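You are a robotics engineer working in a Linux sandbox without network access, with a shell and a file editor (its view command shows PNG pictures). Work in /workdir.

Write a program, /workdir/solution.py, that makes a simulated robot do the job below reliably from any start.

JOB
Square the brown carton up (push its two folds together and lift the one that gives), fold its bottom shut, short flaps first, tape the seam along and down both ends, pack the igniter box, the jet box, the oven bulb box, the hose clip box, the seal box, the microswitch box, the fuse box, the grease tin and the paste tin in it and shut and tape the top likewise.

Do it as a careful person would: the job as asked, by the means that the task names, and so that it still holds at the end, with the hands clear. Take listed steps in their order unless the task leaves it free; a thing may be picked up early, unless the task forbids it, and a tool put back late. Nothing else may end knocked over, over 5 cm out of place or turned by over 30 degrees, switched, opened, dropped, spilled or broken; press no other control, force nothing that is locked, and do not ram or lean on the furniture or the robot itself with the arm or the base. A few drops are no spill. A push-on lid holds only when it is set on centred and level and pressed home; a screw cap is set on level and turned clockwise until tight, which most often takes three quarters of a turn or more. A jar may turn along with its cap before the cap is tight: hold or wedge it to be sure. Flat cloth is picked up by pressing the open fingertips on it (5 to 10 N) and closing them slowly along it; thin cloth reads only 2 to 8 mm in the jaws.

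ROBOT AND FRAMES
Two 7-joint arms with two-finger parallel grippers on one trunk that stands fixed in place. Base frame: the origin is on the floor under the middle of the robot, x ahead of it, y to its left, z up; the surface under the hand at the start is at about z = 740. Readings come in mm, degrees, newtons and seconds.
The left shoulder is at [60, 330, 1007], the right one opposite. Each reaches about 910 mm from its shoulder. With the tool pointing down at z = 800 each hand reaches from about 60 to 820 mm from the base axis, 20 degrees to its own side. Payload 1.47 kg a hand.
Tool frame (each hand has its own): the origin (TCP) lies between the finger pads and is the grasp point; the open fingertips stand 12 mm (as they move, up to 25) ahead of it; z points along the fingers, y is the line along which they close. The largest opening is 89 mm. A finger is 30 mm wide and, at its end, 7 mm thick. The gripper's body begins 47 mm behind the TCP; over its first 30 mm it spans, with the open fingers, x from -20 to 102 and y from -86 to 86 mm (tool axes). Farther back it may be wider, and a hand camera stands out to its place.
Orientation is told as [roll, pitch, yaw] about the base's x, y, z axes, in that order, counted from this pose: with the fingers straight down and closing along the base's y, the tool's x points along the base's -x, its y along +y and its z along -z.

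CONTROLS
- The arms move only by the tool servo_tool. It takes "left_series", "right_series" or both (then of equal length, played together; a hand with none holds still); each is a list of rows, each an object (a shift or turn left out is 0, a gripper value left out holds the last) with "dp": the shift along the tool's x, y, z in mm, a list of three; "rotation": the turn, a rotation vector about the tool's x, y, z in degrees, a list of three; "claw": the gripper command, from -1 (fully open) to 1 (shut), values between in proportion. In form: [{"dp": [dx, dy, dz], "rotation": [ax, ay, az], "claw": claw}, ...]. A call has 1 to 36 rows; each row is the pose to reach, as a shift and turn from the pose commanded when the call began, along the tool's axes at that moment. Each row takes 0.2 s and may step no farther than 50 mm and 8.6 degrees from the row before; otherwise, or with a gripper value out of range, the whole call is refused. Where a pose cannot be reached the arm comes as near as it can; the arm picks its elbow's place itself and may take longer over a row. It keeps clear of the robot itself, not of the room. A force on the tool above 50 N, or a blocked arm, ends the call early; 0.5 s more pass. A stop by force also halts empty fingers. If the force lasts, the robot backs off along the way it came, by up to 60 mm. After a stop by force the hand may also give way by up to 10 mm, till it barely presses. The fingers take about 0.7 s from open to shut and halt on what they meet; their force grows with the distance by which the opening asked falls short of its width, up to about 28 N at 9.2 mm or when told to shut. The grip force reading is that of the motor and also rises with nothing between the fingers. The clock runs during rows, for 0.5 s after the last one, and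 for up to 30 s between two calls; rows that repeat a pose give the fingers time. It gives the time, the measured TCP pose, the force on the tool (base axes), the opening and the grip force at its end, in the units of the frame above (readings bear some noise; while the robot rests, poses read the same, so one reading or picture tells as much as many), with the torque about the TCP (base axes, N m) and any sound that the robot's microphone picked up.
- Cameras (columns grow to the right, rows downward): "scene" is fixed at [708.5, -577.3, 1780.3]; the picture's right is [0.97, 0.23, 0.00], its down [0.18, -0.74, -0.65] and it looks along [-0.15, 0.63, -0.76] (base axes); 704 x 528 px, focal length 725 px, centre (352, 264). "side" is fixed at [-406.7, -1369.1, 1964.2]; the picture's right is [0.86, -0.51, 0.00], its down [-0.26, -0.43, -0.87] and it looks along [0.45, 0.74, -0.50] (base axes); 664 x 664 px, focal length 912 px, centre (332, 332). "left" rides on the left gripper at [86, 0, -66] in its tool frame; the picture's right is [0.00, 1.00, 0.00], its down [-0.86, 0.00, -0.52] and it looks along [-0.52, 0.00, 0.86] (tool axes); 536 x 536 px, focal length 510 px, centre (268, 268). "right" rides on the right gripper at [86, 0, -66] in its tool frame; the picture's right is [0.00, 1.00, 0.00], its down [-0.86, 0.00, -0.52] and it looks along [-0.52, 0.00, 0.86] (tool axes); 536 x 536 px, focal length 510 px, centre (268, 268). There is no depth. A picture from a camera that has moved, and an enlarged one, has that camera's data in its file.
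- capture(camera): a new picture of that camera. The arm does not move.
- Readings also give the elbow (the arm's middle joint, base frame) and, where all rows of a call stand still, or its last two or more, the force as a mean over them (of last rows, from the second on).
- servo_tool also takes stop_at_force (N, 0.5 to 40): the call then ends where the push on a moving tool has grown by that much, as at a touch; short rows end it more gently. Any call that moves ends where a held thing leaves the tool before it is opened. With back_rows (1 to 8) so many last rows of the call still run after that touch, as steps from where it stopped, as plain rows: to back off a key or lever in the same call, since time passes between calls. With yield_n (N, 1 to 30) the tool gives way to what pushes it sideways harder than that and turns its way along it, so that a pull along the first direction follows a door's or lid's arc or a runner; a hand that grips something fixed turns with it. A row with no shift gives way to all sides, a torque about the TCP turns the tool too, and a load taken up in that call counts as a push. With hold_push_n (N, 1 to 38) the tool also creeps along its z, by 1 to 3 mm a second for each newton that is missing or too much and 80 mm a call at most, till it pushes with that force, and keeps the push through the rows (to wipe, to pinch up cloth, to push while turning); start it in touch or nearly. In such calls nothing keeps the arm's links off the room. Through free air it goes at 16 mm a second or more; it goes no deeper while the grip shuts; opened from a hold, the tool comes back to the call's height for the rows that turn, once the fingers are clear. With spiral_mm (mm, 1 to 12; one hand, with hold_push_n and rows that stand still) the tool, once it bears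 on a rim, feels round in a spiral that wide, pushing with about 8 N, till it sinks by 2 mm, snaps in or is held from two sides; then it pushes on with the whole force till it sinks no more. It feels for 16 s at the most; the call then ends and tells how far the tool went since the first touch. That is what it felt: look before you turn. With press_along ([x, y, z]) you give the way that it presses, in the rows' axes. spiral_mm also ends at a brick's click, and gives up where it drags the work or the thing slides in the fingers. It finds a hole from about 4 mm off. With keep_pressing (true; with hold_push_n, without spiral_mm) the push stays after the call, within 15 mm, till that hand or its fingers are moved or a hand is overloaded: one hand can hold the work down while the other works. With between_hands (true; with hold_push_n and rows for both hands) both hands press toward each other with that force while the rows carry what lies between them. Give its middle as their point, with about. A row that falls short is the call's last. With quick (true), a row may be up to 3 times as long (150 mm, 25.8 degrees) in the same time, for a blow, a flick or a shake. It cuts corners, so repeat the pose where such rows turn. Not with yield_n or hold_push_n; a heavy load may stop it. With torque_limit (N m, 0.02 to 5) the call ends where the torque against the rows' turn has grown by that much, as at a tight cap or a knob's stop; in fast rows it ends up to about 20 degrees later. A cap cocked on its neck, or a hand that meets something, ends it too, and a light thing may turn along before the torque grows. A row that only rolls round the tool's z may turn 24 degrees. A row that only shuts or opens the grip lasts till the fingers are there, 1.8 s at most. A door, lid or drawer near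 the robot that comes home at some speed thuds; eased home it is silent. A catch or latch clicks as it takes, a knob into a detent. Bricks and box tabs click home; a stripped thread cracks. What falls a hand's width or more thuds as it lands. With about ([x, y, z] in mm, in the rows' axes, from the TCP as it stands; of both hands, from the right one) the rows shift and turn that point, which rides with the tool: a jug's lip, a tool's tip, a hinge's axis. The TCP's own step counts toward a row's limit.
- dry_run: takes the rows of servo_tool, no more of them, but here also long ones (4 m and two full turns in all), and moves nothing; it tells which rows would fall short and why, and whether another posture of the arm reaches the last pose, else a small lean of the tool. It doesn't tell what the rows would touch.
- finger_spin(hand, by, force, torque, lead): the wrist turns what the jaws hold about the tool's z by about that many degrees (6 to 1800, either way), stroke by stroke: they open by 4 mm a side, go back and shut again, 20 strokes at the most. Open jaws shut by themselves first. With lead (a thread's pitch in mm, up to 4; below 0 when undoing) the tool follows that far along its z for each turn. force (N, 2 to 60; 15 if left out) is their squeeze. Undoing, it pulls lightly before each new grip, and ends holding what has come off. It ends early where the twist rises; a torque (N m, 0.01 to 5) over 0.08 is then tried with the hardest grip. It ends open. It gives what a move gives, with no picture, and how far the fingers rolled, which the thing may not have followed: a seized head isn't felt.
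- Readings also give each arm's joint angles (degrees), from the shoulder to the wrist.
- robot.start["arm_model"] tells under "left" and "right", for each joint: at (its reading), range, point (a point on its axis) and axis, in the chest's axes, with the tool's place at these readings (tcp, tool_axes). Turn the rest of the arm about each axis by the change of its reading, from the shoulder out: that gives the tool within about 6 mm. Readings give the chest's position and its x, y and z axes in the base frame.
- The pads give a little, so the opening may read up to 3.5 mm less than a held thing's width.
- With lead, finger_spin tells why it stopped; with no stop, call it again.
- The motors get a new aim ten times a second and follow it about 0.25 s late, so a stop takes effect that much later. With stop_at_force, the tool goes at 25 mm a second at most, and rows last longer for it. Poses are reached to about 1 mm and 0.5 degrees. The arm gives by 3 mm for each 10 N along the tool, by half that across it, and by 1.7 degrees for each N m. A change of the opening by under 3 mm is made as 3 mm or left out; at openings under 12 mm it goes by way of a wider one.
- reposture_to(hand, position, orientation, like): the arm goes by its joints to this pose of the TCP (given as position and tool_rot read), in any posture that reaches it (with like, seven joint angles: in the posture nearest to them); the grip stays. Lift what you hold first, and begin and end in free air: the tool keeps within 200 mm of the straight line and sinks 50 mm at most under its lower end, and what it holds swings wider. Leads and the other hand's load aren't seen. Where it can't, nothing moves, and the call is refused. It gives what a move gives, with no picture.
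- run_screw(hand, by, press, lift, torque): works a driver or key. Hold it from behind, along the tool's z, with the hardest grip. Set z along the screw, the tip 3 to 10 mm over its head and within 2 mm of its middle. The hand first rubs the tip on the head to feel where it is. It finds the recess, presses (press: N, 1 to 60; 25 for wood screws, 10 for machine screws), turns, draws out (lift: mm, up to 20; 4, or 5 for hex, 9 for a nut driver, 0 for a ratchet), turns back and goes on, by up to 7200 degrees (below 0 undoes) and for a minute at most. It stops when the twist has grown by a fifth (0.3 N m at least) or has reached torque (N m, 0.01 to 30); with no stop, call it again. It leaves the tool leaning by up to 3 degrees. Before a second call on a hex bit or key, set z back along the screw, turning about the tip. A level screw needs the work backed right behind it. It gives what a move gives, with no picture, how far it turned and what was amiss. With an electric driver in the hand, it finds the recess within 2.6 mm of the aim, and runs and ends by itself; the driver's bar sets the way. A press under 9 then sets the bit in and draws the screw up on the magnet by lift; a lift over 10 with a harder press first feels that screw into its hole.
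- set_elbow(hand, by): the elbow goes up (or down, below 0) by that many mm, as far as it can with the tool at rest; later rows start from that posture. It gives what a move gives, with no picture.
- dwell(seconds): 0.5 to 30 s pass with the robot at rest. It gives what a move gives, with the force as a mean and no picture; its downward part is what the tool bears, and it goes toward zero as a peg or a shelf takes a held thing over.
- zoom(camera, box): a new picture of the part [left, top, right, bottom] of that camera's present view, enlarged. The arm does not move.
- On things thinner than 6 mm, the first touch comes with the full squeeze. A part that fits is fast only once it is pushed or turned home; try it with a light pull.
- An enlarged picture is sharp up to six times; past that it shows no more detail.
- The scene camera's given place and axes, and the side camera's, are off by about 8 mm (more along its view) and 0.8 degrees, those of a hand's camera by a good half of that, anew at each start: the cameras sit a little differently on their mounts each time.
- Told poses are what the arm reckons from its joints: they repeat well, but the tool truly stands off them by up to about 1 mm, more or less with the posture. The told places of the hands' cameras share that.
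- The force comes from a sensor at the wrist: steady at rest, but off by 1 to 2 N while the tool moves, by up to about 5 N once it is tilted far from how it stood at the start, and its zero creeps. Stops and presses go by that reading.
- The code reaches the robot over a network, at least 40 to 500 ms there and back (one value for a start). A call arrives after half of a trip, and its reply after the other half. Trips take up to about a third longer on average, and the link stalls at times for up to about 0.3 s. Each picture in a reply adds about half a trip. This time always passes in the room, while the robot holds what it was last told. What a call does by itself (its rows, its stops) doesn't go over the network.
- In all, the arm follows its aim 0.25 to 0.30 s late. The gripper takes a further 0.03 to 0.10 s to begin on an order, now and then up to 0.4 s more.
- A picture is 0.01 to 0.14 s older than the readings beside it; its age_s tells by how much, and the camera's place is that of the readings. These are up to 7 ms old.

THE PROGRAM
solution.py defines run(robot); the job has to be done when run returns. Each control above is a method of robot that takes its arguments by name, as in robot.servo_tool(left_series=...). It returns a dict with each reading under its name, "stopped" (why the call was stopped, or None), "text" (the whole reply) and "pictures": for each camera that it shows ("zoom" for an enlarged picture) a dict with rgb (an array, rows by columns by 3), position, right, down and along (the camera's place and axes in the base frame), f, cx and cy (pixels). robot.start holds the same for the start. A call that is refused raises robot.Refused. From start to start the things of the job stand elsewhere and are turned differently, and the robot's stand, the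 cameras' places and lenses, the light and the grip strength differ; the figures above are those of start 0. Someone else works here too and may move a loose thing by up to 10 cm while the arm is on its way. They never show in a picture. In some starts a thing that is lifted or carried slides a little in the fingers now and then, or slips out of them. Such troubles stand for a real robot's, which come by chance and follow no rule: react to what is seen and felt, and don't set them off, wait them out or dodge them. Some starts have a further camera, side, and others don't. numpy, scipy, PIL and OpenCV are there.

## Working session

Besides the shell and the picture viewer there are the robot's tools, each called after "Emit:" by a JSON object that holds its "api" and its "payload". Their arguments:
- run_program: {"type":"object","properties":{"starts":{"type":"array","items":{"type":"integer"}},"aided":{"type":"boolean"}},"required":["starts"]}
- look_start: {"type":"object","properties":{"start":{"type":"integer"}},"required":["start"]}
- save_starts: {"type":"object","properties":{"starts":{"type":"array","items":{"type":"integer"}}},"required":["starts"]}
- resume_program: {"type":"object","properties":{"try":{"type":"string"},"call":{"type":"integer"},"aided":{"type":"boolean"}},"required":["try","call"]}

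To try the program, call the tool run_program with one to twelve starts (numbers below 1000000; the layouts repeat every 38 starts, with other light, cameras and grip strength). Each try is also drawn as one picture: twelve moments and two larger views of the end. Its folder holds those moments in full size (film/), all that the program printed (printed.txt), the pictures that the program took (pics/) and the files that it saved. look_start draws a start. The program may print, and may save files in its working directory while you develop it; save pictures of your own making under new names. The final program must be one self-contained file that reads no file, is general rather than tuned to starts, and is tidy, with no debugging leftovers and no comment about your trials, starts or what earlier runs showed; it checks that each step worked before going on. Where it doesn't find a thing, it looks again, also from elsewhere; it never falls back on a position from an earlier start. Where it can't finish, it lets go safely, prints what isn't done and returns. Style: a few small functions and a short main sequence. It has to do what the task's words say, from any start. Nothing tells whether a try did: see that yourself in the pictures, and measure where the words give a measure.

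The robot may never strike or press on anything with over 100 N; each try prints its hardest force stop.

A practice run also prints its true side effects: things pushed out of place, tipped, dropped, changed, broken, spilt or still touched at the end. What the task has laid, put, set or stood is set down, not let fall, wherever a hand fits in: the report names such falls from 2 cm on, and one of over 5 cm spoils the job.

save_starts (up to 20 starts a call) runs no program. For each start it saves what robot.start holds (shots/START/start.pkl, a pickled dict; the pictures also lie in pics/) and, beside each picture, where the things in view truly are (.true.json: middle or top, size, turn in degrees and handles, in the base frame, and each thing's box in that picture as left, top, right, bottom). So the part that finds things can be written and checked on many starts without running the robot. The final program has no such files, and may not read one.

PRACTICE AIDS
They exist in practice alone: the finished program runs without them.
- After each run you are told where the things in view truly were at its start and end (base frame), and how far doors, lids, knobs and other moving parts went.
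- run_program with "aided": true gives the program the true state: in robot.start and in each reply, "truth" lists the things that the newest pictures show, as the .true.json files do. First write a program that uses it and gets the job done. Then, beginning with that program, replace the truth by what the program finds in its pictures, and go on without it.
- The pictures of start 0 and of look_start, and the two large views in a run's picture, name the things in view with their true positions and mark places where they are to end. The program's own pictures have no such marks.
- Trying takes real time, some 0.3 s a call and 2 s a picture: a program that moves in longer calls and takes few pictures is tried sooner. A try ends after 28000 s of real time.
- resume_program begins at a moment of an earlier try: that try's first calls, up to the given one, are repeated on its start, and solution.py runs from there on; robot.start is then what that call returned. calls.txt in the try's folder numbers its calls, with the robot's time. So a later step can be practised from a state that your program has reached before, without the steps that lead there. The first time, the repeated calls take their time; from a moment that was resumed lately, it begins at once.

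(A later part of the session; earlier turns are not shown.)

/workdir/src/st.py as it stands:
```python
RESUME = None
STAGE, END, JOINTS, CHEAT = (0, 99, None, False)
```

```bash
cd /workdir && ls && wc -l src/*.py && cat b.sh && cat src/p5.py
```

```text
__pycache__
b.sh
dev
pics
runs
shots
solution.py
src
start0
v
   58 src/dbg.py
   17 src/m1.py
   59 src/m2.py
   18 src/m3.py
   10 src/m4.py
    1 src/model.py
  389 src/p1.py
  241 src/p2.py
  191 src/p3.py
  178 src/p4.py
  301 src/p5.py
   84 src/p6.py
    2 src/st.py
 1549 total
#!/bin/bash
# b.sh [run dir, stage [end]] : dev build (resume from that run's saved state)
cd /workdir/src
python3 - "$@" > st.py <<'P'
import sys,os
a=sys.argv[1:]
print('RESUME =', open(f'../runs/{a[0]}/state{a[1]}.pkl','rb').read() if a else None)
print('STAGE, END, JOINTS, CHEAT =', (int(a[1]) if a else 0, int(a[2]) if len(a)>2 else int(os.environ.get('END',99)), os.environ.get('JOINTS'), bool(os.environ.get('CHEAT'))))
P
cat p1.py p2.py p3.py p4.py p5.py p6.py dbg.py model.py m4.py st.py > ../solution.py; python3 -m py_compile ../solution.py

# ---------------------------------------------------------------- packing

TRANSIT = TABLE + 250

# An obstacle that stands on the table. It is rounded by radius, and leans away from the robot by slant mm a mm.
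Solid = collections.namedtuple("Solid", "x y yaw half_x half_y height radius slant", defaults=(0, 0))


class Piece:
    """An item as it lies: its width, length and height, its place, and the height on which it stands."""

    def __init__(self, name, size, place, floor=0):
        self.name, self.size, self.place, self.floor = name, size, vec(*place), floor
        self.round = "tin" in name and size == ITEMS[name].size
        self.rolling = "tin" in name and not self.round
        self.grip_height = size[2] - (26 if self.rolling else 14)

    def moved(self, place, floor=0):
        return Piece(self.name, self.size, place, floor)

    def lies(self):
        """The item standing, on its side and on its end."""
        width, length, height = ITEMS[self.name].size
        sizes = [(width, length, height), (height, length, width), (height, width, length)]
        return [Piece(self.name, size, self.place, self.floor) for size in dict.fromkeys(sizes)]

    def shape(self):
        width, length, height = self.size
        if self.round:
            prisms = [drum(0, width / 2, 21), drum(23 * Z, width / 2, height - 23)]
        elif self.rolling:
            prisms = [drum(-width / 2 * Z, length / 2, width)[..., ::-1] + height / 2 * Z]
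        else:
            prisms = [slab(vec(-width / 2, -length / 2, 0), width * X, length * Y, height * Z)]
        return [prism + self.floor * Z for prism in prisms]

    def solid(self):
        width, length, height = self.size
        radius = width / 2 * self.round
        return Solid(*self.place, width / 2 - radius, length / 2 - radius, self.floor + height, radius)


def block(xs, ys, zs, spacing):
    spans = [np.linspace(*span, int(np.ptp(span) / spacing) + 2) for span in (xs, ys, zs)]
    return np.stack(np.meshgrid(*spans), -1).reshape(-1, 3)


@functools.lru_cache
def hand_points(width):
    """Points all through a hand that is opened to width, in its tool frame."""
    half, end, knuckle = width / 2, tip(width), np.interp(width, [0, 44, 58, 89], [51, 71, 76, 86])
    finger = np.r_[block((-15, 15), (half, half + 7), (end - 9, end), 8),
                   block((-15, 15), (half, half + 13), (end - 40, end - 9), 8),
                   block((-15, 15), (half, knuckle), (-75, -45), 40)]
    return np.r_[finger, finger * (1, -1, 1), block((-38, 38), (-51, 51), (-330, -85), 40),
                 block((-58, 0), (-25, 25), (-125, -85), 60), block((0, 110), (-20, 20), (-103, -68), 40)]


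def gaps(points, obstacles):
    """How far each point stays from the nearest obstacle."""
    x, y, yaw, half_x, half_y, height, radius, slant = np.array(obstacles).T[..., None]
    dx, dy, dz = points[:, 0] - x - slant * (points[:, 2] - TABLE), points[:, 1] - y, points[:, 2] - TABLE
    u, v = abs(dx * cos(yaw) + dy * sin(yaw)) - half_x, abs(dy * cos(yaw) - dx * sin(yaw)) - half_y
    aside = np.hypot(u.clip(0), v.clip(0)) + np.maximum(u, v).clip(None, 0) - radius
    return np.maximum(aside, dz - height).min(0)


class Grasp:
    """The left hand round an item, with its camera turned by side from the item's width, and leaning toward it."""

    def __init__(self, piece, side, lean=0, play=13):
        self.side, self.lean, self.play = side, lean, play
        self.size = piece.size[side % 180 == 0]
        self.direct = lean == 0 and self.size == piece.size[1]
        camera = heading(piece.place[2] + side)
        self.pose = placed(put((piece.grip_height + abs(lean) / 8) * Z, piece.place),
                           axes(camera * sin(lean) - Z * cos(lean), camera), tip(self.size) * Z)

    def on(self, piece):
        return Grasp(piece, self.side, self.lean, self.play)

    def room(self, obstacles):
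        """How far the hand stays from all obstacles, up to 10 mm; far below 0 where the arm cannot take the pose."""
        twisted, outward = swing_twist("left", self.pose)
        distance = np.linalg.norm((self.pose[0] - SHOULDER["left"])[:2])
        straight_wrist = self.pose[1][:, 2] @ heading(outward) > sin(distance / 9 - 35)
        if stretch("left", shifted(self.pose, 40 * Z)) > REACH or abs(twisted[6] - outward) > 140 or straight_wrist:
            return -1000
        return min(10, gaps(self.pose[0] + hand_points(self.size + self.play) @ self.pose[1].T, obstacles).min())


def best_grasp(piece, obstacles):
    """The roomiest grasp, by preference one that is upright and on the item's length, as the carton needs it."""
    grasps = [Grasp(piece, side, lean, play) for side in range(0, 360, 30 if piece.round else 90)
              for lean in range(-24, 45, 4) for play in (13, 8)]
    return max(grasps, key=lambda g: min(g.room(obstacles), 6) + 3 * g.direct + g.play / 2.5 - abs(g.lean) / 20)


def free_place(piece, grasp, obstacles, ground):
    """Where an item held in an awkward grasp can be set down and taken anew; ground outlines safe table."""
    spots = block((300, 800), (-100, 600), (TABLE, TABLE), 20)[::2]
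    spots = spots[[cv2.pointPolygonTest(ground, spot[:2], True) > 12 for spot in spots]]
    best = -np.inf, piece
    appeal = gaps(spots, obstacles).clip(None, 75) - np.linalg.norm(spots[:, :2] - (580, piece.place[1]), axis=1) / 10
    for spot in spots[np.argsort(-appeal)][:120]:
        for yaw in piece.place[2] + np.array(sorted(range(-180, 180, 30), key=abs)):
            there = piece.moved((*spot[:2], yaw))
            if abs(np.cross(unit(spot - SHOULDER["left"]), grasp.on(there).pose[1][:, 2])[2]) > 0.3:
                continue    # a lean to the side would twist the arm
            room = min(grasp.on(there).room(obstacles), max(Grasp(there, side).room(obstacles) for side in (0, 180)),
                       gaps(spot[None], obstacles)[0] - 36)
            if room >= 10:
                return there
            best = max(best, (room, there), key=lambda pair: pair[0])
    say("poor free place", best[0])  #D
    return best[1]


def slot_pose(box, piece):
    """The left hand's pose that stands an item, placed in the carton's frame, there; tilted to clear the rim."""
    (a, c, _), length = piece.place, piece.size[1]
    camera, roll, pitch = -box.c if c > 20 else box.c, 0.28 * a, 9 * (abs(c) < 20 and piece.floor < 20)
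    rotation = turned(box.c, -roll) @ axes(camera * sin(pitch) - Z * cos(pitch), camera)
    return placed(box.at(a, c, piece.floor + length / 2 * sin(abs(roll)) + pitch / 3), rotation,
                  (tip(length) + piece.grip_height) * Z)


def free_slot(piece, packed):
    """The item in its slot, in the carton's frame. Where something lies in the slot, another is chosen."""
    (width, length, height), own = piece.size, ITEMS[piece.name].slot
    solids = [Solid(0, 0, 0, LONG, WIDE, 2 * CARD)] + [other.solid() for other in packed]
    sole, best = block((-length / 2, length / 2), (-width / 2, width / 2), (TABLE, TABLE), 6), (np.inf,)
    for a, c in [own, *itertools.product(range(-48, 49, 6), (-47, -40, -33, -12, -6, 0, 6, 12, 33, 40, 47))]:
        heights = np.max([solid.height * (gaps(sole + (a, c, 0), [solid]) < 1) for solid in solids], 0)
        there, top = piece.moved((a, c, 90), heights.max()), heights.max() + height
        firm = cv2.pointPolygonTest(cv2.convexHull(np.float32(sole[heights > there.floor - 5, :2])), (0, 0), True)
        under_flap = (FLAP - np.hypot(LONG / 2 - abs(a) - length / 2, max(0, HIGH - top))) * (top > 38)
        pose = slot_pose(Carton(np.zeros(3), FLAT), there)
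        room = gaps(pose[0] + hand_points(length) @ pose[1].T, solids).min()
        cost = (np.hypot(a - own[0], c - own[1]) / 10 + there.floor / 5 + 4 * max(0, 5 - firm) + 4 * max(0, under_flap)
                + 2 * max(0, -room) + 10 * max(0, top - 90))
        if cost < best[0] - 3:
            best = cost, there
            if (a, c) != own: say("  other slot", a, c, round(there.floor), round(cost))  #D
    return best[1]


def carry(bot, grasp, stations, opening):
    """Takes an item, carries it through the stations and sets it down at the last; tells whether it got it."""
    bot.move(dict(left=shifted(grasp.pose, 32 * Z)), step=20, widths=dict(left=grasp.size + grasp.play))
    bot.move(dict(left=grasp.pose), step=5, stop_at_force=6)
    if not bot.last["stopped"]:
        bot.grip("left", grasp.size - 5)
    log(bot, f"picked {bot.opening('left')} {bot.last['left_grasp_force']}")  #D
    if abs(bot.opening("left") - grasp.size) > 2.5:
        bot.grip("left", grasp.size + grasp.play)
        return False
    bot.carrying, goal = "left", stations[-1]["left"]
    bot.move(dict(left=shifted(grasp.pose, 40 * Z)), step=12)
    bot.move(*stations[:-1], step=22)
    if goal[0][2] < stations[-2]["left"][0][2] - 100: bot.look("left")  #D
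    bot.move(dict(left=shifted(goal, 45 * Z)), step=22)
    bot.move(dict(left=shifted(goal, -4 * Z)), step=5, stop_at_force=3)
    log(bot, f"  down {bot.pose('left')[0][2] - goal[0][2]:.0f} {bot.opening('left')}")  #D
    bot.carrying = None
    bot.grip("left", opening)
    bot.move(dict(left=shifted(goal, 45 * Z)), step=20)
    return True


def way_over(start, goal, obstacles):
    """The stations from one pose of the left hand to another: low over the table if nothing is in the way."""
    low = [dict(left=shifted(pose, 55 * Z)) for pose in (start, goal)]
    if all(gaps(p + hand_points(44) @ r.T - 25 * Z, obstacles).min() > 5 for p, r in route(low[0], low[1:], 30, 10)["left"]):
        return [*low, dict(left=goal)]
    return [above(dict(left=start), TRANSIT), above(dict(left=goal), TRANSIT), dict(left=goal)]


def find_item(view, guesses, reach, swing):
    """The best match among guessed pieces, as its score and the piece where it is. The first guess is favoured."""
    found = []
    for guess in guesses:
        match = view.find(guess.shape(), ITEMS[guess.name].colour, guess.place, reach, swing * (not guess.round))
        found.append((match.score - 0.06 * bool(found), guess.moved(match.place, guess.floor)))
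    best = max(found, key=lambda pair: pair[0])
    judge(best[1].name, Match(best[0], best[1].place), None if best[1].size == ITEMS[best[1].name].size else (0, best[1].size))  #D
    return best


def survey(bot, flat, names, pieces):
    """Looks over the table round the carton till each of the named items is among the pieces."""
    for distance, twist, lies, doubt in ((430, -70, 1, 0), (400, -120, 3, 0), (480, -25, 3, 0.07)):
        for forward, leftward in ((-60, 300), (200, 300), (200, 90), (-130, 120), (320, 280)):
            if all(name in pieces for name in names):
                return
            guess = vec(np.clip(flat.place[0] + forward, 430, 800), min(400, flat.place[1] + leftward), 0)
            view = watch(bot, "left", put(15 * Z, guess), distance, twist)
            found = [find_item(view, Piece(name, ITEMS[name].size, guess).lies()[:lies], 170, 90)
                     for name in names if name not in pieces]
            for score, piece in sorted(found, key=lambda pair: -pair[0]):
                in_view = np.linalg.norm(view.project(put(15 * Z, piece.place)) - view.centre) < 225
                alone = all(np.hypot(*(piece.place - other.place)[:2]) > 30 for other in pieces.values())
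                if score > SURE["item"] - doubt and in_view and alone:
                    pieces[piece.name] = piece
    if any(name not in pieces for name in names):
        raise Trouble("not found: " + ", ".join(name for name in names if name not in pieces))


def look_closer(bot, name, pieces):
    """Measures an item and its neighbours from above it; tells whether it lies as was thought."""
    view, before = bot.look("left"), pieces[name]
    for other in list(pieces.values()):
        if other is not before and np.hypot(*(other.place - before.place)[:2]) < 90:
            score, seen = find_item(view, [other], 6, 5)
            pieces[other.name] = seen if score > SURE["item"] else other
    score, seen = find_item(view, [before], 10, 10)
    if score < SURE["item"]:
        score, seen = find_item(view, before.lies(), 90, 90)
    pieces[name], change = seen, seen.place - before.place
    same = seen.size == before.size and np.hypot(*change[:2]) < 12 and abs(wrap(change[2], 180)) < 12
    if score < SURE["item"] - 0.2 * same:
        pieces.clear()
    return same and name in pieces


def find_inside(bot, box, piece):
    """The item where it has fallen into the carton, in the carton's frame; or None."""
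    for twist in (-60, 110):
        rotation = turned(Z, bearing(box.at(0, 0, 0) - SHOULDER["left"]) + twist) @ axes(X * sin(20) - Z * cos(20), X)
        focus = LENS + 360 * SIGHT
        bot.fly(dict(left=eased("left", placed(box.at(0, 0, 30), rotation, focus), focus)), widths=dict(left=89))
        guesses = [lie for floor in (2 * CARD, 38) for lie in piece.moved(box.place, floor).lies()]
        score, seen = find_item(bot.look("left"), guesses, 100, 90)
        a, c, yaw = (seen.place - box.place) @ turned(Z, box.place[2])
        if score > SURE["item"] - 0.15 and abs(a) < LONG / 2 and abs(c) < WIDE / 2:
            return seen.moved((a, c, yaw), seen.floor)


def find_board(picture, flat):
    """The x of the foot of the light board that leans back behind the carton."""
    view = View(picture, np.zeros(3))
    points = block(flat.place[0] + vec(150, 360), flat.place[1] + vec(-120, 140), (TABLE, TABLE), 3)[::2]
    light = view.sample(view.rgb.min(2)[None], 0, view.project(points), 0).reshape(-1, len(np.unique(points[:, 0])))
    light = np.median(light, 0)
    return points[int(np.argmax(light > (light.min() + light.max()) / 2)), 0]


def surroundings(box, flat, foot, pieces):
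    """The outline of table that is known to be safe, and the obstacles other than items."""
    corners = [flat.at(a, c, 0)[:2] for a in (-126, 126) for c in (-185, 0)]
    ground = cv2.convexHull(np.float32(corners + [piece.place[:2] for piece in pieces.values()]))
    carton, flaps = Solid(*box.place, HALF_LONG + 5, HALF_WIDE + 5, 182), Solid(*box.place, HALF_LONG + 5, 150, 150)
    wall = Solid(500, max(465, ground[..., 1].max() + 72) + 500, 0, 900, 500, 900)
    foot = max(foot, *(x + 25 for x, y in ground[:, 0] if y < flat.place[1] + 160))
    board = Solid(foot + 290, flat.place[1] - 200, 0, 300, 405, 280, slant=0.55)
    return ground, [carton, flaps, wall, board]


def pack(bot, box, flat, foot):
    """Packs all items. One that cannot be taken upright by its length is first moved to a free place."""
    pieces, packed = {}, []
    survey(bot, flat, ITEMS, pieces)
    ground, fixed = surroundings(box, flat, foot, pieces)
    for _ in range(5 * len(ITEMS)):
        waiting = list(ITEMS)[len(packed):]
        if not waiting:
            watch(bot, "left", box.at(0, 0, 40), 330, -60); inside(box)  #D
            return
        survey(bot, flat, waiting, pieces)
        piece = pieces[waiting[0]]
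        obstacles = fixed + [other.solid() for other in pieces.values() if other is not piece]
        grasp = best_grasp(piece, obstacles)
        say(piece.name, "side", grasp.side, "lean", grasp.lean, "play", grasp.play, "room %.0f" % grasp.room(obstacles))  #D
        if grasp.direct:
            there = free_slot(piece, packed)
            goal = slot_pose(box, there)
        else:
            there = free_place(piece, grasp, obstacles, ground)
            goal = grasp.on(there).pose
        bot.fly(above(dict(left=grasp.pose), TRANSIT), dict(left=grasp.pose), *way_over(grasp.pose, goal, obstacles),
                widths=dict(left=grasp.size + grasp.play))
        bot.move(above(dict(left=grasp.pose), TABLE + 150))
        try:
            if look_closer(bot, piece.name, pieces):
                grasp = grasp.on(pieces[piece.name])
                if not carry(bot, grasp, way_over(grasp.pose, goal, obstacles), grasp.size + (5 if grasp.direct else grasp.play)):
                    pieces.clear()
                elif grasp.direct:
                    packed.append(there)
                    del pieces[piece.name]
                else:
                    pieces[piece.name] = there
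        except Slipped:
            say("SLIPPED", piece.name, bot.pose("left")[0].round())  #D
            near = gaps(bot.pose("left")[0][None] * (1, 1, 0), fixed[:2])[0] < 30
            bot.lift("left", height=TRANSIT)
            pieces.clear()
            packed += filter(None, [near and find_inside(bot, box, piece)])
        bot.lift("left", height=TRANSIT)
    raise Trouble(f"the {waiting[0]} could not be packed")
```

```bash
cd /workdir && cat src/p6.py && cat src/p2.py
```

```text
# ---------------------------------------------------------------- the job

Room = collections.namedtuple("Room", "flat gun board")     # the carton as it lay, the gun's place, the board's foot


def find_things(bot):
    bot.park("right")
    bot.lift("left")
    place = seek(bot, "left", "carton", carton_shape(FLAT), TAN, vec(550, 75, 180), 220, 60, 580)
    flat = find_carton(bot, Carton(place, FLAT))
    gun = find_gun(bot, vec(flat.place[0], flat.place[1] - 280, 0))
    return Room(flat, gun, find_board(bot.robot.start["pictures"]["scene"], flat))


def bench(flat, forward, yaw=165):
    """Where to work: on the ground that the flat carton leaves free, and in good reach of both hands."""
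    near = min(flat.at(a, c, 0)[0] for a in (-126, 126) for c in (-185, 185))
    return vec(max(near + 80, np.clip(flat.place[0] + forward, 485, 540)), flat.place[1] - 45, yaw)


def bring(bot, box, room):
    """Brings the carton to where both hands reach its flaps and the tape gun has room."""
    site = bench(room.flat, 70 if box.form.lower == OPEN else 90)
    if np.hypot(*(box.place - site)[:2]) < 20 and abs(box.place[2] - site[2]) < 6:
        return box
    return work(bot, box, Carton(site, box.form), shift)


def stand_up(bot, box, room):
    box = work(bot, box, Carton(box.place, Form("on end", OPEN, OPEN)), square_up)
    box = work(bot, box, Carton(bench(room.flat, -20, 180), Form("up", OPEN, OPEN)), tumble, 0, 20, 27)
    return bring(bot, box, room)


def fold_shut(bot, box, _):
    box = work(bot, box, box.with_flaps((89, box.form.upper[1])), fold_short_flaps)
    return work(bot, box, box.with_flaps(HALF_SHUT), fold_long_flaps)


def seal(bot, box, room):
    """Tapes the seam till the tape reaches well down both ends."""
    for _ in range(3):
        box = bring(bot, box, room)
        box = work(bot, box, box.with_flaps(SHUT), tape, room.gun)
        lengths = [tape_length(bot, box, end) for end in (1, -1)]
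        say("LENGTHS", lengths)  #D
        if min(lengths) > 35:
            return box
    raise Trouble("the tape does not reach down both ends")


def turn_upright(bot, box, room):
    x, y, _ = bench(room.flat, 30) - 34 * box.a
    midway = vec(x, y, np.clip(180 - y / 7, 165, 195))      # turned so that neither wrist comes near its shoulder
    box = work(bot, box, Carton(midway, Form("on end", SHUT, OPEN)), tumble, 0, 2, 35)
    return work(bot, box, Carton(bench(room.flat, -20, 175), Form("up", OPEN, SHUT)), tumble, 26, 20, 57)


def fill(bot, box, room):
    box = work(bot, box, box.with_flaps(SPREAD), spread_long_flaps)
    pack(bot, box, room.flat, room.board)
    return find_carton(bot, box)


def run(robot):
    bot = Bot(robot)
    steps = [("square the carton up", stand_up), ("fold its bottom shut", fold_shut), ("tape its bottom", seal),
             ("turn it upright", turn_upright), ("pack it", fill), ("fold its top shut", fold_shut), ("tape its top", seal)]
    try:
        if RESUME: room, box = resume(bot, steps)  #D
        else:  #D
          room = find_things(bot)  #F        room = find_things(bot)
          box = room.flat  #F        box = room.flat
        while steps:
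            if not stage(bot, room, box, 7 - len(steps)): break  #D
            box = steps[0][1](bot, box, room)
            steps.pop(0)
    except (Trouble, robot.Refused) as trouble:
        print(f"Stopped, because {trouble}. Not done: " + ", ".join(name for name, _ in steps))
        log(bot, f"TROUBLE FINAL {trouble}")  #D
        bot.let_go()
    with contextlib.suppress(Trouble):
        bot.park(*HANDS)

# ---------------------------------------------------------------- the things of the job

# A colour is a list of ranges of hue, saturation and brightness.
TAN, ORANGE = [(24, 42, 0.3, 0.62, 0.4, 1)], [(14, 36, 0.6, 1, 0.42, 1)]
RED = [(-12, 13, 0.5, 1, 0.2, 1), (-12, 9, 0.28, 1, 0.55, 1)]
BLACK = [(-20, 340, 0, 0.33, 0, 0.25), (-20, 340, 0, 0.2, 0, 0.5)]

# Width, length and height, the slot in the carton as a and c, and the colour.
Item = collections.namedtuple("Item", "size slot colour")
ITEMS = {
    "igniter box": Item((40, 55, 36), (23, -46), [(200, 245, 0.22, 1, 0.1, 1)]),
    "jet box": Item((36, 50, 28), (-48, 48), [(36, 66, 0.5, 1, 0.3, 1), (38, 66, 0.17, 1, 0.88, 1)]),
    "oven bulb box": Item((34, 56, 34), (25, 48), [(-20, 340, 0, 0.3, 0.45, 1)]),
    "hose clip box": Item((42, 52, 32), (30, 2), [(75, 143, 0.18, 1, 0.1, 1)]),
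    "seal box": Item((38, 48, 26), (-52, -46), [(14, 30, 0.6, 1, 0.42, 1)]),
    "microswitch box": Item((36, 54, 30), (-45, 2), [(250, 335, 0.18, 1, 0.1, 1)]),
    "fuse box": Item((36, 46, 24), (10, -47), [(143, 198, 0.22, 1, 0.1, 1)]),
    "grease tin": Item((44, 44, 32), (-7, -1), RED),
    "paste tin": Item((44, 44, 32), (10, 47), BLACK),
}

LONG, WIDE, HIGH, FLAP, CARD = 220.0, 150.0, 101.0, 75.0, 3.6   # between the creases; the card's thickness
HALF_LONG, HALF_WIDE = LONG / 2 + CARD, WIDE / 2 + CARD         # outside
TAPE = 48.0
BOTTOM_UP, UPRIGHT = FLAP + HIGH + 2.8, HIGH + CARD             # height of the shut face over the table

# A form of the carton: which way it stands, and the angles of the short and long flaps above and below.
Form = collections.namedtuple("Form", "stand upper lower")
OPEN, SPREAD, HALF_SHUT, SHUT = (0, 0), (0, -61), (90, 50), (90, 90)
FLAT = Form("flat", OPEN, OPEN)

# Points of the tape gun as it lies: x from the handle to the roller, z up, origin in its middle.
GUN_HEIGHT = 29.0
ROLLER, ROLLER_RADIUS = vec(141.5, -50.5, 0), 12.0
BLADE, HANDLE = vec(130, -24, 0), vec(-56, -18.5, 3)


# A shape is a list of upright prisms, each an array of its base's and its top's corners, standing on z = 0.

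def slab(corner, u, v, w):
    base = corner + np.array([0 * u, u, u + v, v])
    return np.array([base, base + w])


def drum(centre, radius, height):
    base = centre + radius * np.array([heading(angle) for angle in range(0, 360, 15)])
    return np.array([base, base + height * Z])


def gun_shape():
    return [drum(vec(34.5, 9.5, 5), 54.5, 48), drum(vec(34.5, 9.5, 53), 37, 1), drum(ROLLER + 5 * Z, ROLLER_RADIUS, 48),
            slab(vec(-154, -29.5, GUN_HEIGHT - 15), 120 * X, 22 * Y, 30 * Z)]


def carton_shape(form):
    """The carton with its seam along x, or, if it is flat or on end, with its upper flaps toward -x."""
    side = WIDE * heading(2 if form.stand == "flat" else 90)
    corners = np.array([0 * X, LONG * X, LONG * X + side, side]) - (LONG * X + side) / 2
    panels = []
    for k in range(4):
        run = corners[(k + 1) % 4] - corners[k]
        along, out = unit(run), np.cross(unit(run), Z)
        panels.append(slab(corners[k] - HIGH / 2 * Z, run, HIGH * Z, CARD * out))
        for up, angles in ((Z, form.upper), (-Z, form.lower)):
            angle = angles[1 - k % 2]
            hinge = corners[k] + 3 * along + CARD / 2 * out + (HIGH / 2 - CARD * (k % 2)) * up
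            thick = CARD * (out * cos(angle) + up * sin(angle))
            panels.append(slab(hinge - thick / 2, run - 6 * along, FLAP * (up * cos(angle) - out * sin(angle)), thick))
    if form.upper == SHUT:
        panels.append(slab(vec(-HALF_LONG, -TAPE / 2, (HIGH + CARD) / 2), 2 * HALF_LONG * X, TAPE * Y, Z))
    panels = np.array(panels) @ {"flat": np.c_[Z, X, Y], "on end": np.c_[-Z, Y, X]}.get(form.stand, np.eye(3))
    return list(panels - panels[..., 2].min() * Z)


# ---------------------------------------------------------------- seeing

LENS, SIGHT = vec(86, 0, -66), unit(vec(-0.52, 0, 0.86))    # a hand's camera in its tool frame
FINGER_OUTLINE = [((14.7, 52.4, 0), (14.7, 52.4, 10)), ((14.8, 52, 11.5), (14.8, 47, 11.5)),
                  ((11.5, 44.5, 11.2), (-10.5, 44.5, 11.2)), ((-12.4, 43.7, 9), (-12.4, 43.7, -6))]
DEVCAL = False  #D
SURE = {"carton": 0.6, "tape gun": 0.8, "item": 0.95}       # scores from which a match is trusted
Match = collections.namedtuple("Match", "score place")      # a place is x, y and yaw


def put(points, place):
    return points @ turned(Z, place[2]).T + vec(place[0], place[1], TABLE)


def outline(shape, eye, spacing):
    """Points on those edges of a shape that can be seen from eye, and the edges' directions."""
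    edges = [(ring[k - 1], ring[k]) for prism in shape for ring in prism for k in range(len(ring))]
    edges += [pair for prism in shape if prism.shape[1] == 4 for pair in zip(*prism)]
    first, last = np.array(edges).transpose(1, 0, 2)
    lengths = np.linalg.norm(last - first, axis=1)
    marks = np.arange(spacing / 2, lengths.sum(), spacing)
    edge = np.searchsorted(lengths.cumsum(), marks)
    directions = ((last - first) / lengths[:, None])[edge]
    points = last[edge] - directions * (lengths.cumsum()[edge] - marks)[:, None]
    seen = np.ones(len(points), bool)
    for base, top in shape:
        rise, anchors = top[0] - base[0], np.r_[base, base[:1], top[:1]]
        normals = np.r_[np.cross(base - np.roll(base, 1, 0), rise), [rise, rise]]
        normals /= np.linalg.norm(normals, axis=1)[:, None] * np.sign(
            np.sum(normals * (anchors - (base + top).mean(0) / 2), axis=1))[:, None]
        outside, rate = points @ normals.T - np.sum(normals * anchors, axis=1) + 0.3, (eye - points) @ normals.T + 1e-9
        seen &= np.where(rate < 0, -outside / rate, 0).max(1).clip(0) >= np.where(rate > 0, -outside / rate, 1).min(1)
    return points[seen], directions[seen]


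class View:
    """A hand camera's picture. mount is how far the camera sits off its told place, in its own axes.

    Shapes are sought on the table, or on the plane through the pose ground."""

    def __init__(self, picture, mount, ground=(TABLE * Z, np.eye(3))):
        self.focus, self.centre = picture["f"], vec(picture["cx"], picture["cy"]) - 0.5
        self.frame = ground[1].T @ np.array([picture[key] for key in ("right", "down", "along")], float).T
        self.position = (vec(*picture["position"]) - ground[0]) @ ground[1] + TABLE * Z + self.frame @ mount
        self.rgb = cv2.GaussianBlur(np.float32(picture["rgb"]) / 255, (0, 0), 0.9)
        self.hsv = cv2.cvtColor(self.rgb, cv2.COLOR_RGB2HSV)
        self.hsv[..., 0] = (self.hsv[..., 0] + 20) % 360 - 20
        slopes = np.gradient(np.log(self.rgb + 0.1), axis=(1, 0))
        energy = [sum(((cos(angle) * slopes[0] + sin(angle) * slopes[1]) ** 2).transpose(2, 0, 1))
                  for angle in range(0, 180, 15)]
        self.edges = np.sqrt(np.float32(energy - 3 * np.roll(energy, 6, 0)).clip(0))   # by the direction across them
        self.raw = picture["rgb"]  #D

    def project(self, points):
        local = (points - self.position) @ self.frame
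        return self.centre + self.focus * local[..., :2] / local[..., 2:].clip(20)

    def coloured(self, colour):
        return np.float32(np.any([cv2.inRange(self.hsv, vec(*span[::2]), vec(*span[1::2])) for span in colour], 0))

    def sample(self, layers, layer, pixels, beyond):
        """The layers' values at pixels; beyond stands in for what lies off the picture."""
        column, row = np.moveaxis(pixels.round().astype(int), -1, 0)
        height, width = layers.shape[1:]
        inside = (column > 2) & (column < width - 3) & (row > 2) & (row < height - 3)
        return np.where(inside, layers[layer, row.clip(0, height - 1), column.clip(0, width - 1)], beyond)

    def trace(self, shape, place, spacing):
        """A placed shape's visible edge points, the direction across each in the picture, and its layer of edges."""
        points, directions = outline(shape, (self.position - put(0 * Z, place)) @ turned(Z, place[2]), spacing)
        run = self.project(put(points + directions, place)) - self.project(put(points, place))
        angles = np.degrees(np.arctan2(run[:, 0], -run[:, 1]))
        return points, np.c_[cos(angles), sin(angles)], (angles / 15).round().astype(int) % 12

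    def search(self, shape, colour, guess, reach, swing, blur):
        """Tries places within reach mm and swing degrees of guess, blur pixels apart; returns the best, spread out."""
        middles = np.concatenate([np.broadcast_to(prism.mean((0, 1)), prism.shape).reshape(-1, 3) for prism in shape])
        corners = np.concatenate([prism.reshape(-1, 3) for prism in shape])
        inner = np.r_[0.25 * corners + 0.75 * middles, 0.7 * corners + 0.3 * middles]
        outer = (corners - corners.mean(0)) * (1.7, 1.7, 1) + corners.mean(0)
        step = blur * np.linalg.norm(put(corners.mean(0), guess) - self.position) / self.focus
        radius = np.linalg.norm(corners[:, :2], axis=1).max()
        shifts = np.array([(x, y, 0) for x, y in itertools.product(*[ticks(reach, step)] * 2)])[:, None]
        marks = np.array([cv2.blur(cv2.dilate(edges / (edges + 0.04), np.ones((blur, blur))), (blur, blur)) for edges in self.edges])
        likeness = cv2.blur(self.coloured(colour), (blur, blur))[None]
        scores, yaws = [], guess[2] + ticks(swing, np.degrees(step / radius))
        for yaw in yaws:
            place = vec(*guess[:2], yaw)
            points, _, layer = self.trace(shape, place, radius / 10)
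            scores.append(sum(weight * self.sample(*maps, self.project(put(local, place) + shifts), 0.25).mean(1)
                              for weight, maps, local in ((1, (marks, layer), points), (0.5, (likeness, 0), inner),
                                                          (-0.3, (likeness, 0), outer))))
        best = []
        for index in np.argsort(-np.max(scores, 0))[:300]:
            place = vec(*guess[:2] + shifts[index, 0, :2], yaws[np.argmax(scores, 0)[index]])
            if len(best) < 3 and all(np.hypot(*(place - other.place)[:2]) > 2.5 * step for other in best):
                best.append(Match(np.max(scores, 0)[index], place))
        return best, step, np.degrees(step / radius)

    def snap(self, shape, place, span):
        """Pairs points of the shape's edges with the strongest edge within span pixels; tells how far off these lie."""
        radius = max(np.linalg.norm(prism[..., :2], axis=-1).max() for prism in shape)
        points, across, layer = self.trace(shape, place, radius / 25)
        offsets, pixels = np.arange(-span, span + 0.1, 0.25), self.project(put(points, place))
        probes = pixels[:, None] + offsets[:, None] * across[:, None]
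        strength = map_coordinates(self.edges, [layer[:, None] + 0 * offsets, probes[..., 1], probes[..., 0]], order=1)
        strength = gaussian_filter1d(strength, 3, axis=1, mode="nearest")
        peak = (strength * np.exp(-(offsets / span) ** 2 / 2))[:, 1:-1] * (np.diff(np.sign(np.diff(strength)), axis=1) < 0)
        found = peak.max(1) > 0.015
        return points[found], across[found], probes[found, peak[found].argmax(1) + 1]

    def find(self, shape, colour, guess, reach, swing):
        """The place near guess where the shape matches the picture best."""
        rough, step, turn = self.search(shape, colour, guess, reach, swing, 11)
        place = max((self.search(shape, colour, match.place, 1.3 * step, min(swing, max(1.3 * turn, 8)), 3)[0][0]
                     for match in rough), key=lambda match: match.score).place
        for span in (3, 2):
            points, across, pixels = self.snap(shape, place, span)

            def misses(change):
                offsets = np.sum((self.project(put(points, place + change)) - pixels) * across, axis=1)
                return np.r_[np.arctan(offsets), change / 20]
            place = place + least_squares(misses, np.zeros(3)).x
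        return Match(self.search(shape, colour, place, 0, 0, 3)[0][0].score, place)


def ticks(span, step):
    return np.linspace(-span, span, 2 * int(np.ceil(span / step)) + 1)


def watch(bot, hand, target, distance, twist):
    """A view of the target; twist is the side from which it is seen, counted from the far side."""
    rotation, focus = axes(-Z, heading(bearing(target - SHOULDER[hand]) + twist)), LENS + distance * SIGHT
    bot.fly({hand: eased(hand, placed(target, rotation, focus), focus)}, widths={hand: 89})
    return bot.look(hand)


def seek(bot, hand, name, shape, colour, guess, reach, swing, distance):
    """The place of a thing that is thought to be near guess; looks from several sides if need be."""
    side, middle = 1 if hand == "left" else -1, np.mean([prism.mean((0, 1)) for prism in shape], 0)
    for twist, farther in ((100, 0), (40, 60), (-70, 100), (100, 160)):
        view = watch(bot, hand, put(middle, guess), distance + farther, side * twist)
        match = view.find(shape, colour, guess, reach, swing)
        judge(name, match)  #D
        if match.score > SURE[name]:
            return match.place
    raise Trouble(f"the {name} was not found")


def calibrate(picture, pose):
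    """By how much a hand's camera sits off its told place, from where it sees the outline of its open fingers."""
    view = View(picture, np.zeros(3), pose)
    line = np.concatenate([np.linspace(first, last, 14)[1:-1] for first, last in FINGER_OUTLINE])
    points = np.array([line, line * (1, -1, 1)]) + TABLE * Z
    run = np.diff(view.project(points).reshape(2, -1, 12, 2), axis=2)[:, :, :1].repeat(12, 2).reshape(2, -1, 2)
    outward = run[..., ::-1] / np.linalg.norm(run, axis=2, keepdims=True) * [[(-1, 1)], [(1, -1)]]
    mount, brightness = np.zeros(3), np.log(view.hsv[..., 2] + 0.05)
    for reach, step in ((12, 1), (2.5, 0.4), (0.8, 0.1)):
        mounts = mount + np.array(list(itertools.product(ticks(reach, step), repeat=3)))
        pixels = view.project(points - (mounts @ view.frame.T)[:, None, None])
        outside, inside = (map_coordinates(brightness, (pixels + (1 + 3 * step) * way * outward).T[::-1], order=1, mode="nearest").T
                           for way in (1, -1))
        scores = np.tanh(outside - inside).mean((1, 2))
        mount = mounts[scores.argmax()]
    if DEVCAL: return mount, scores.max(), view, points, outward  #D
    return mount
```

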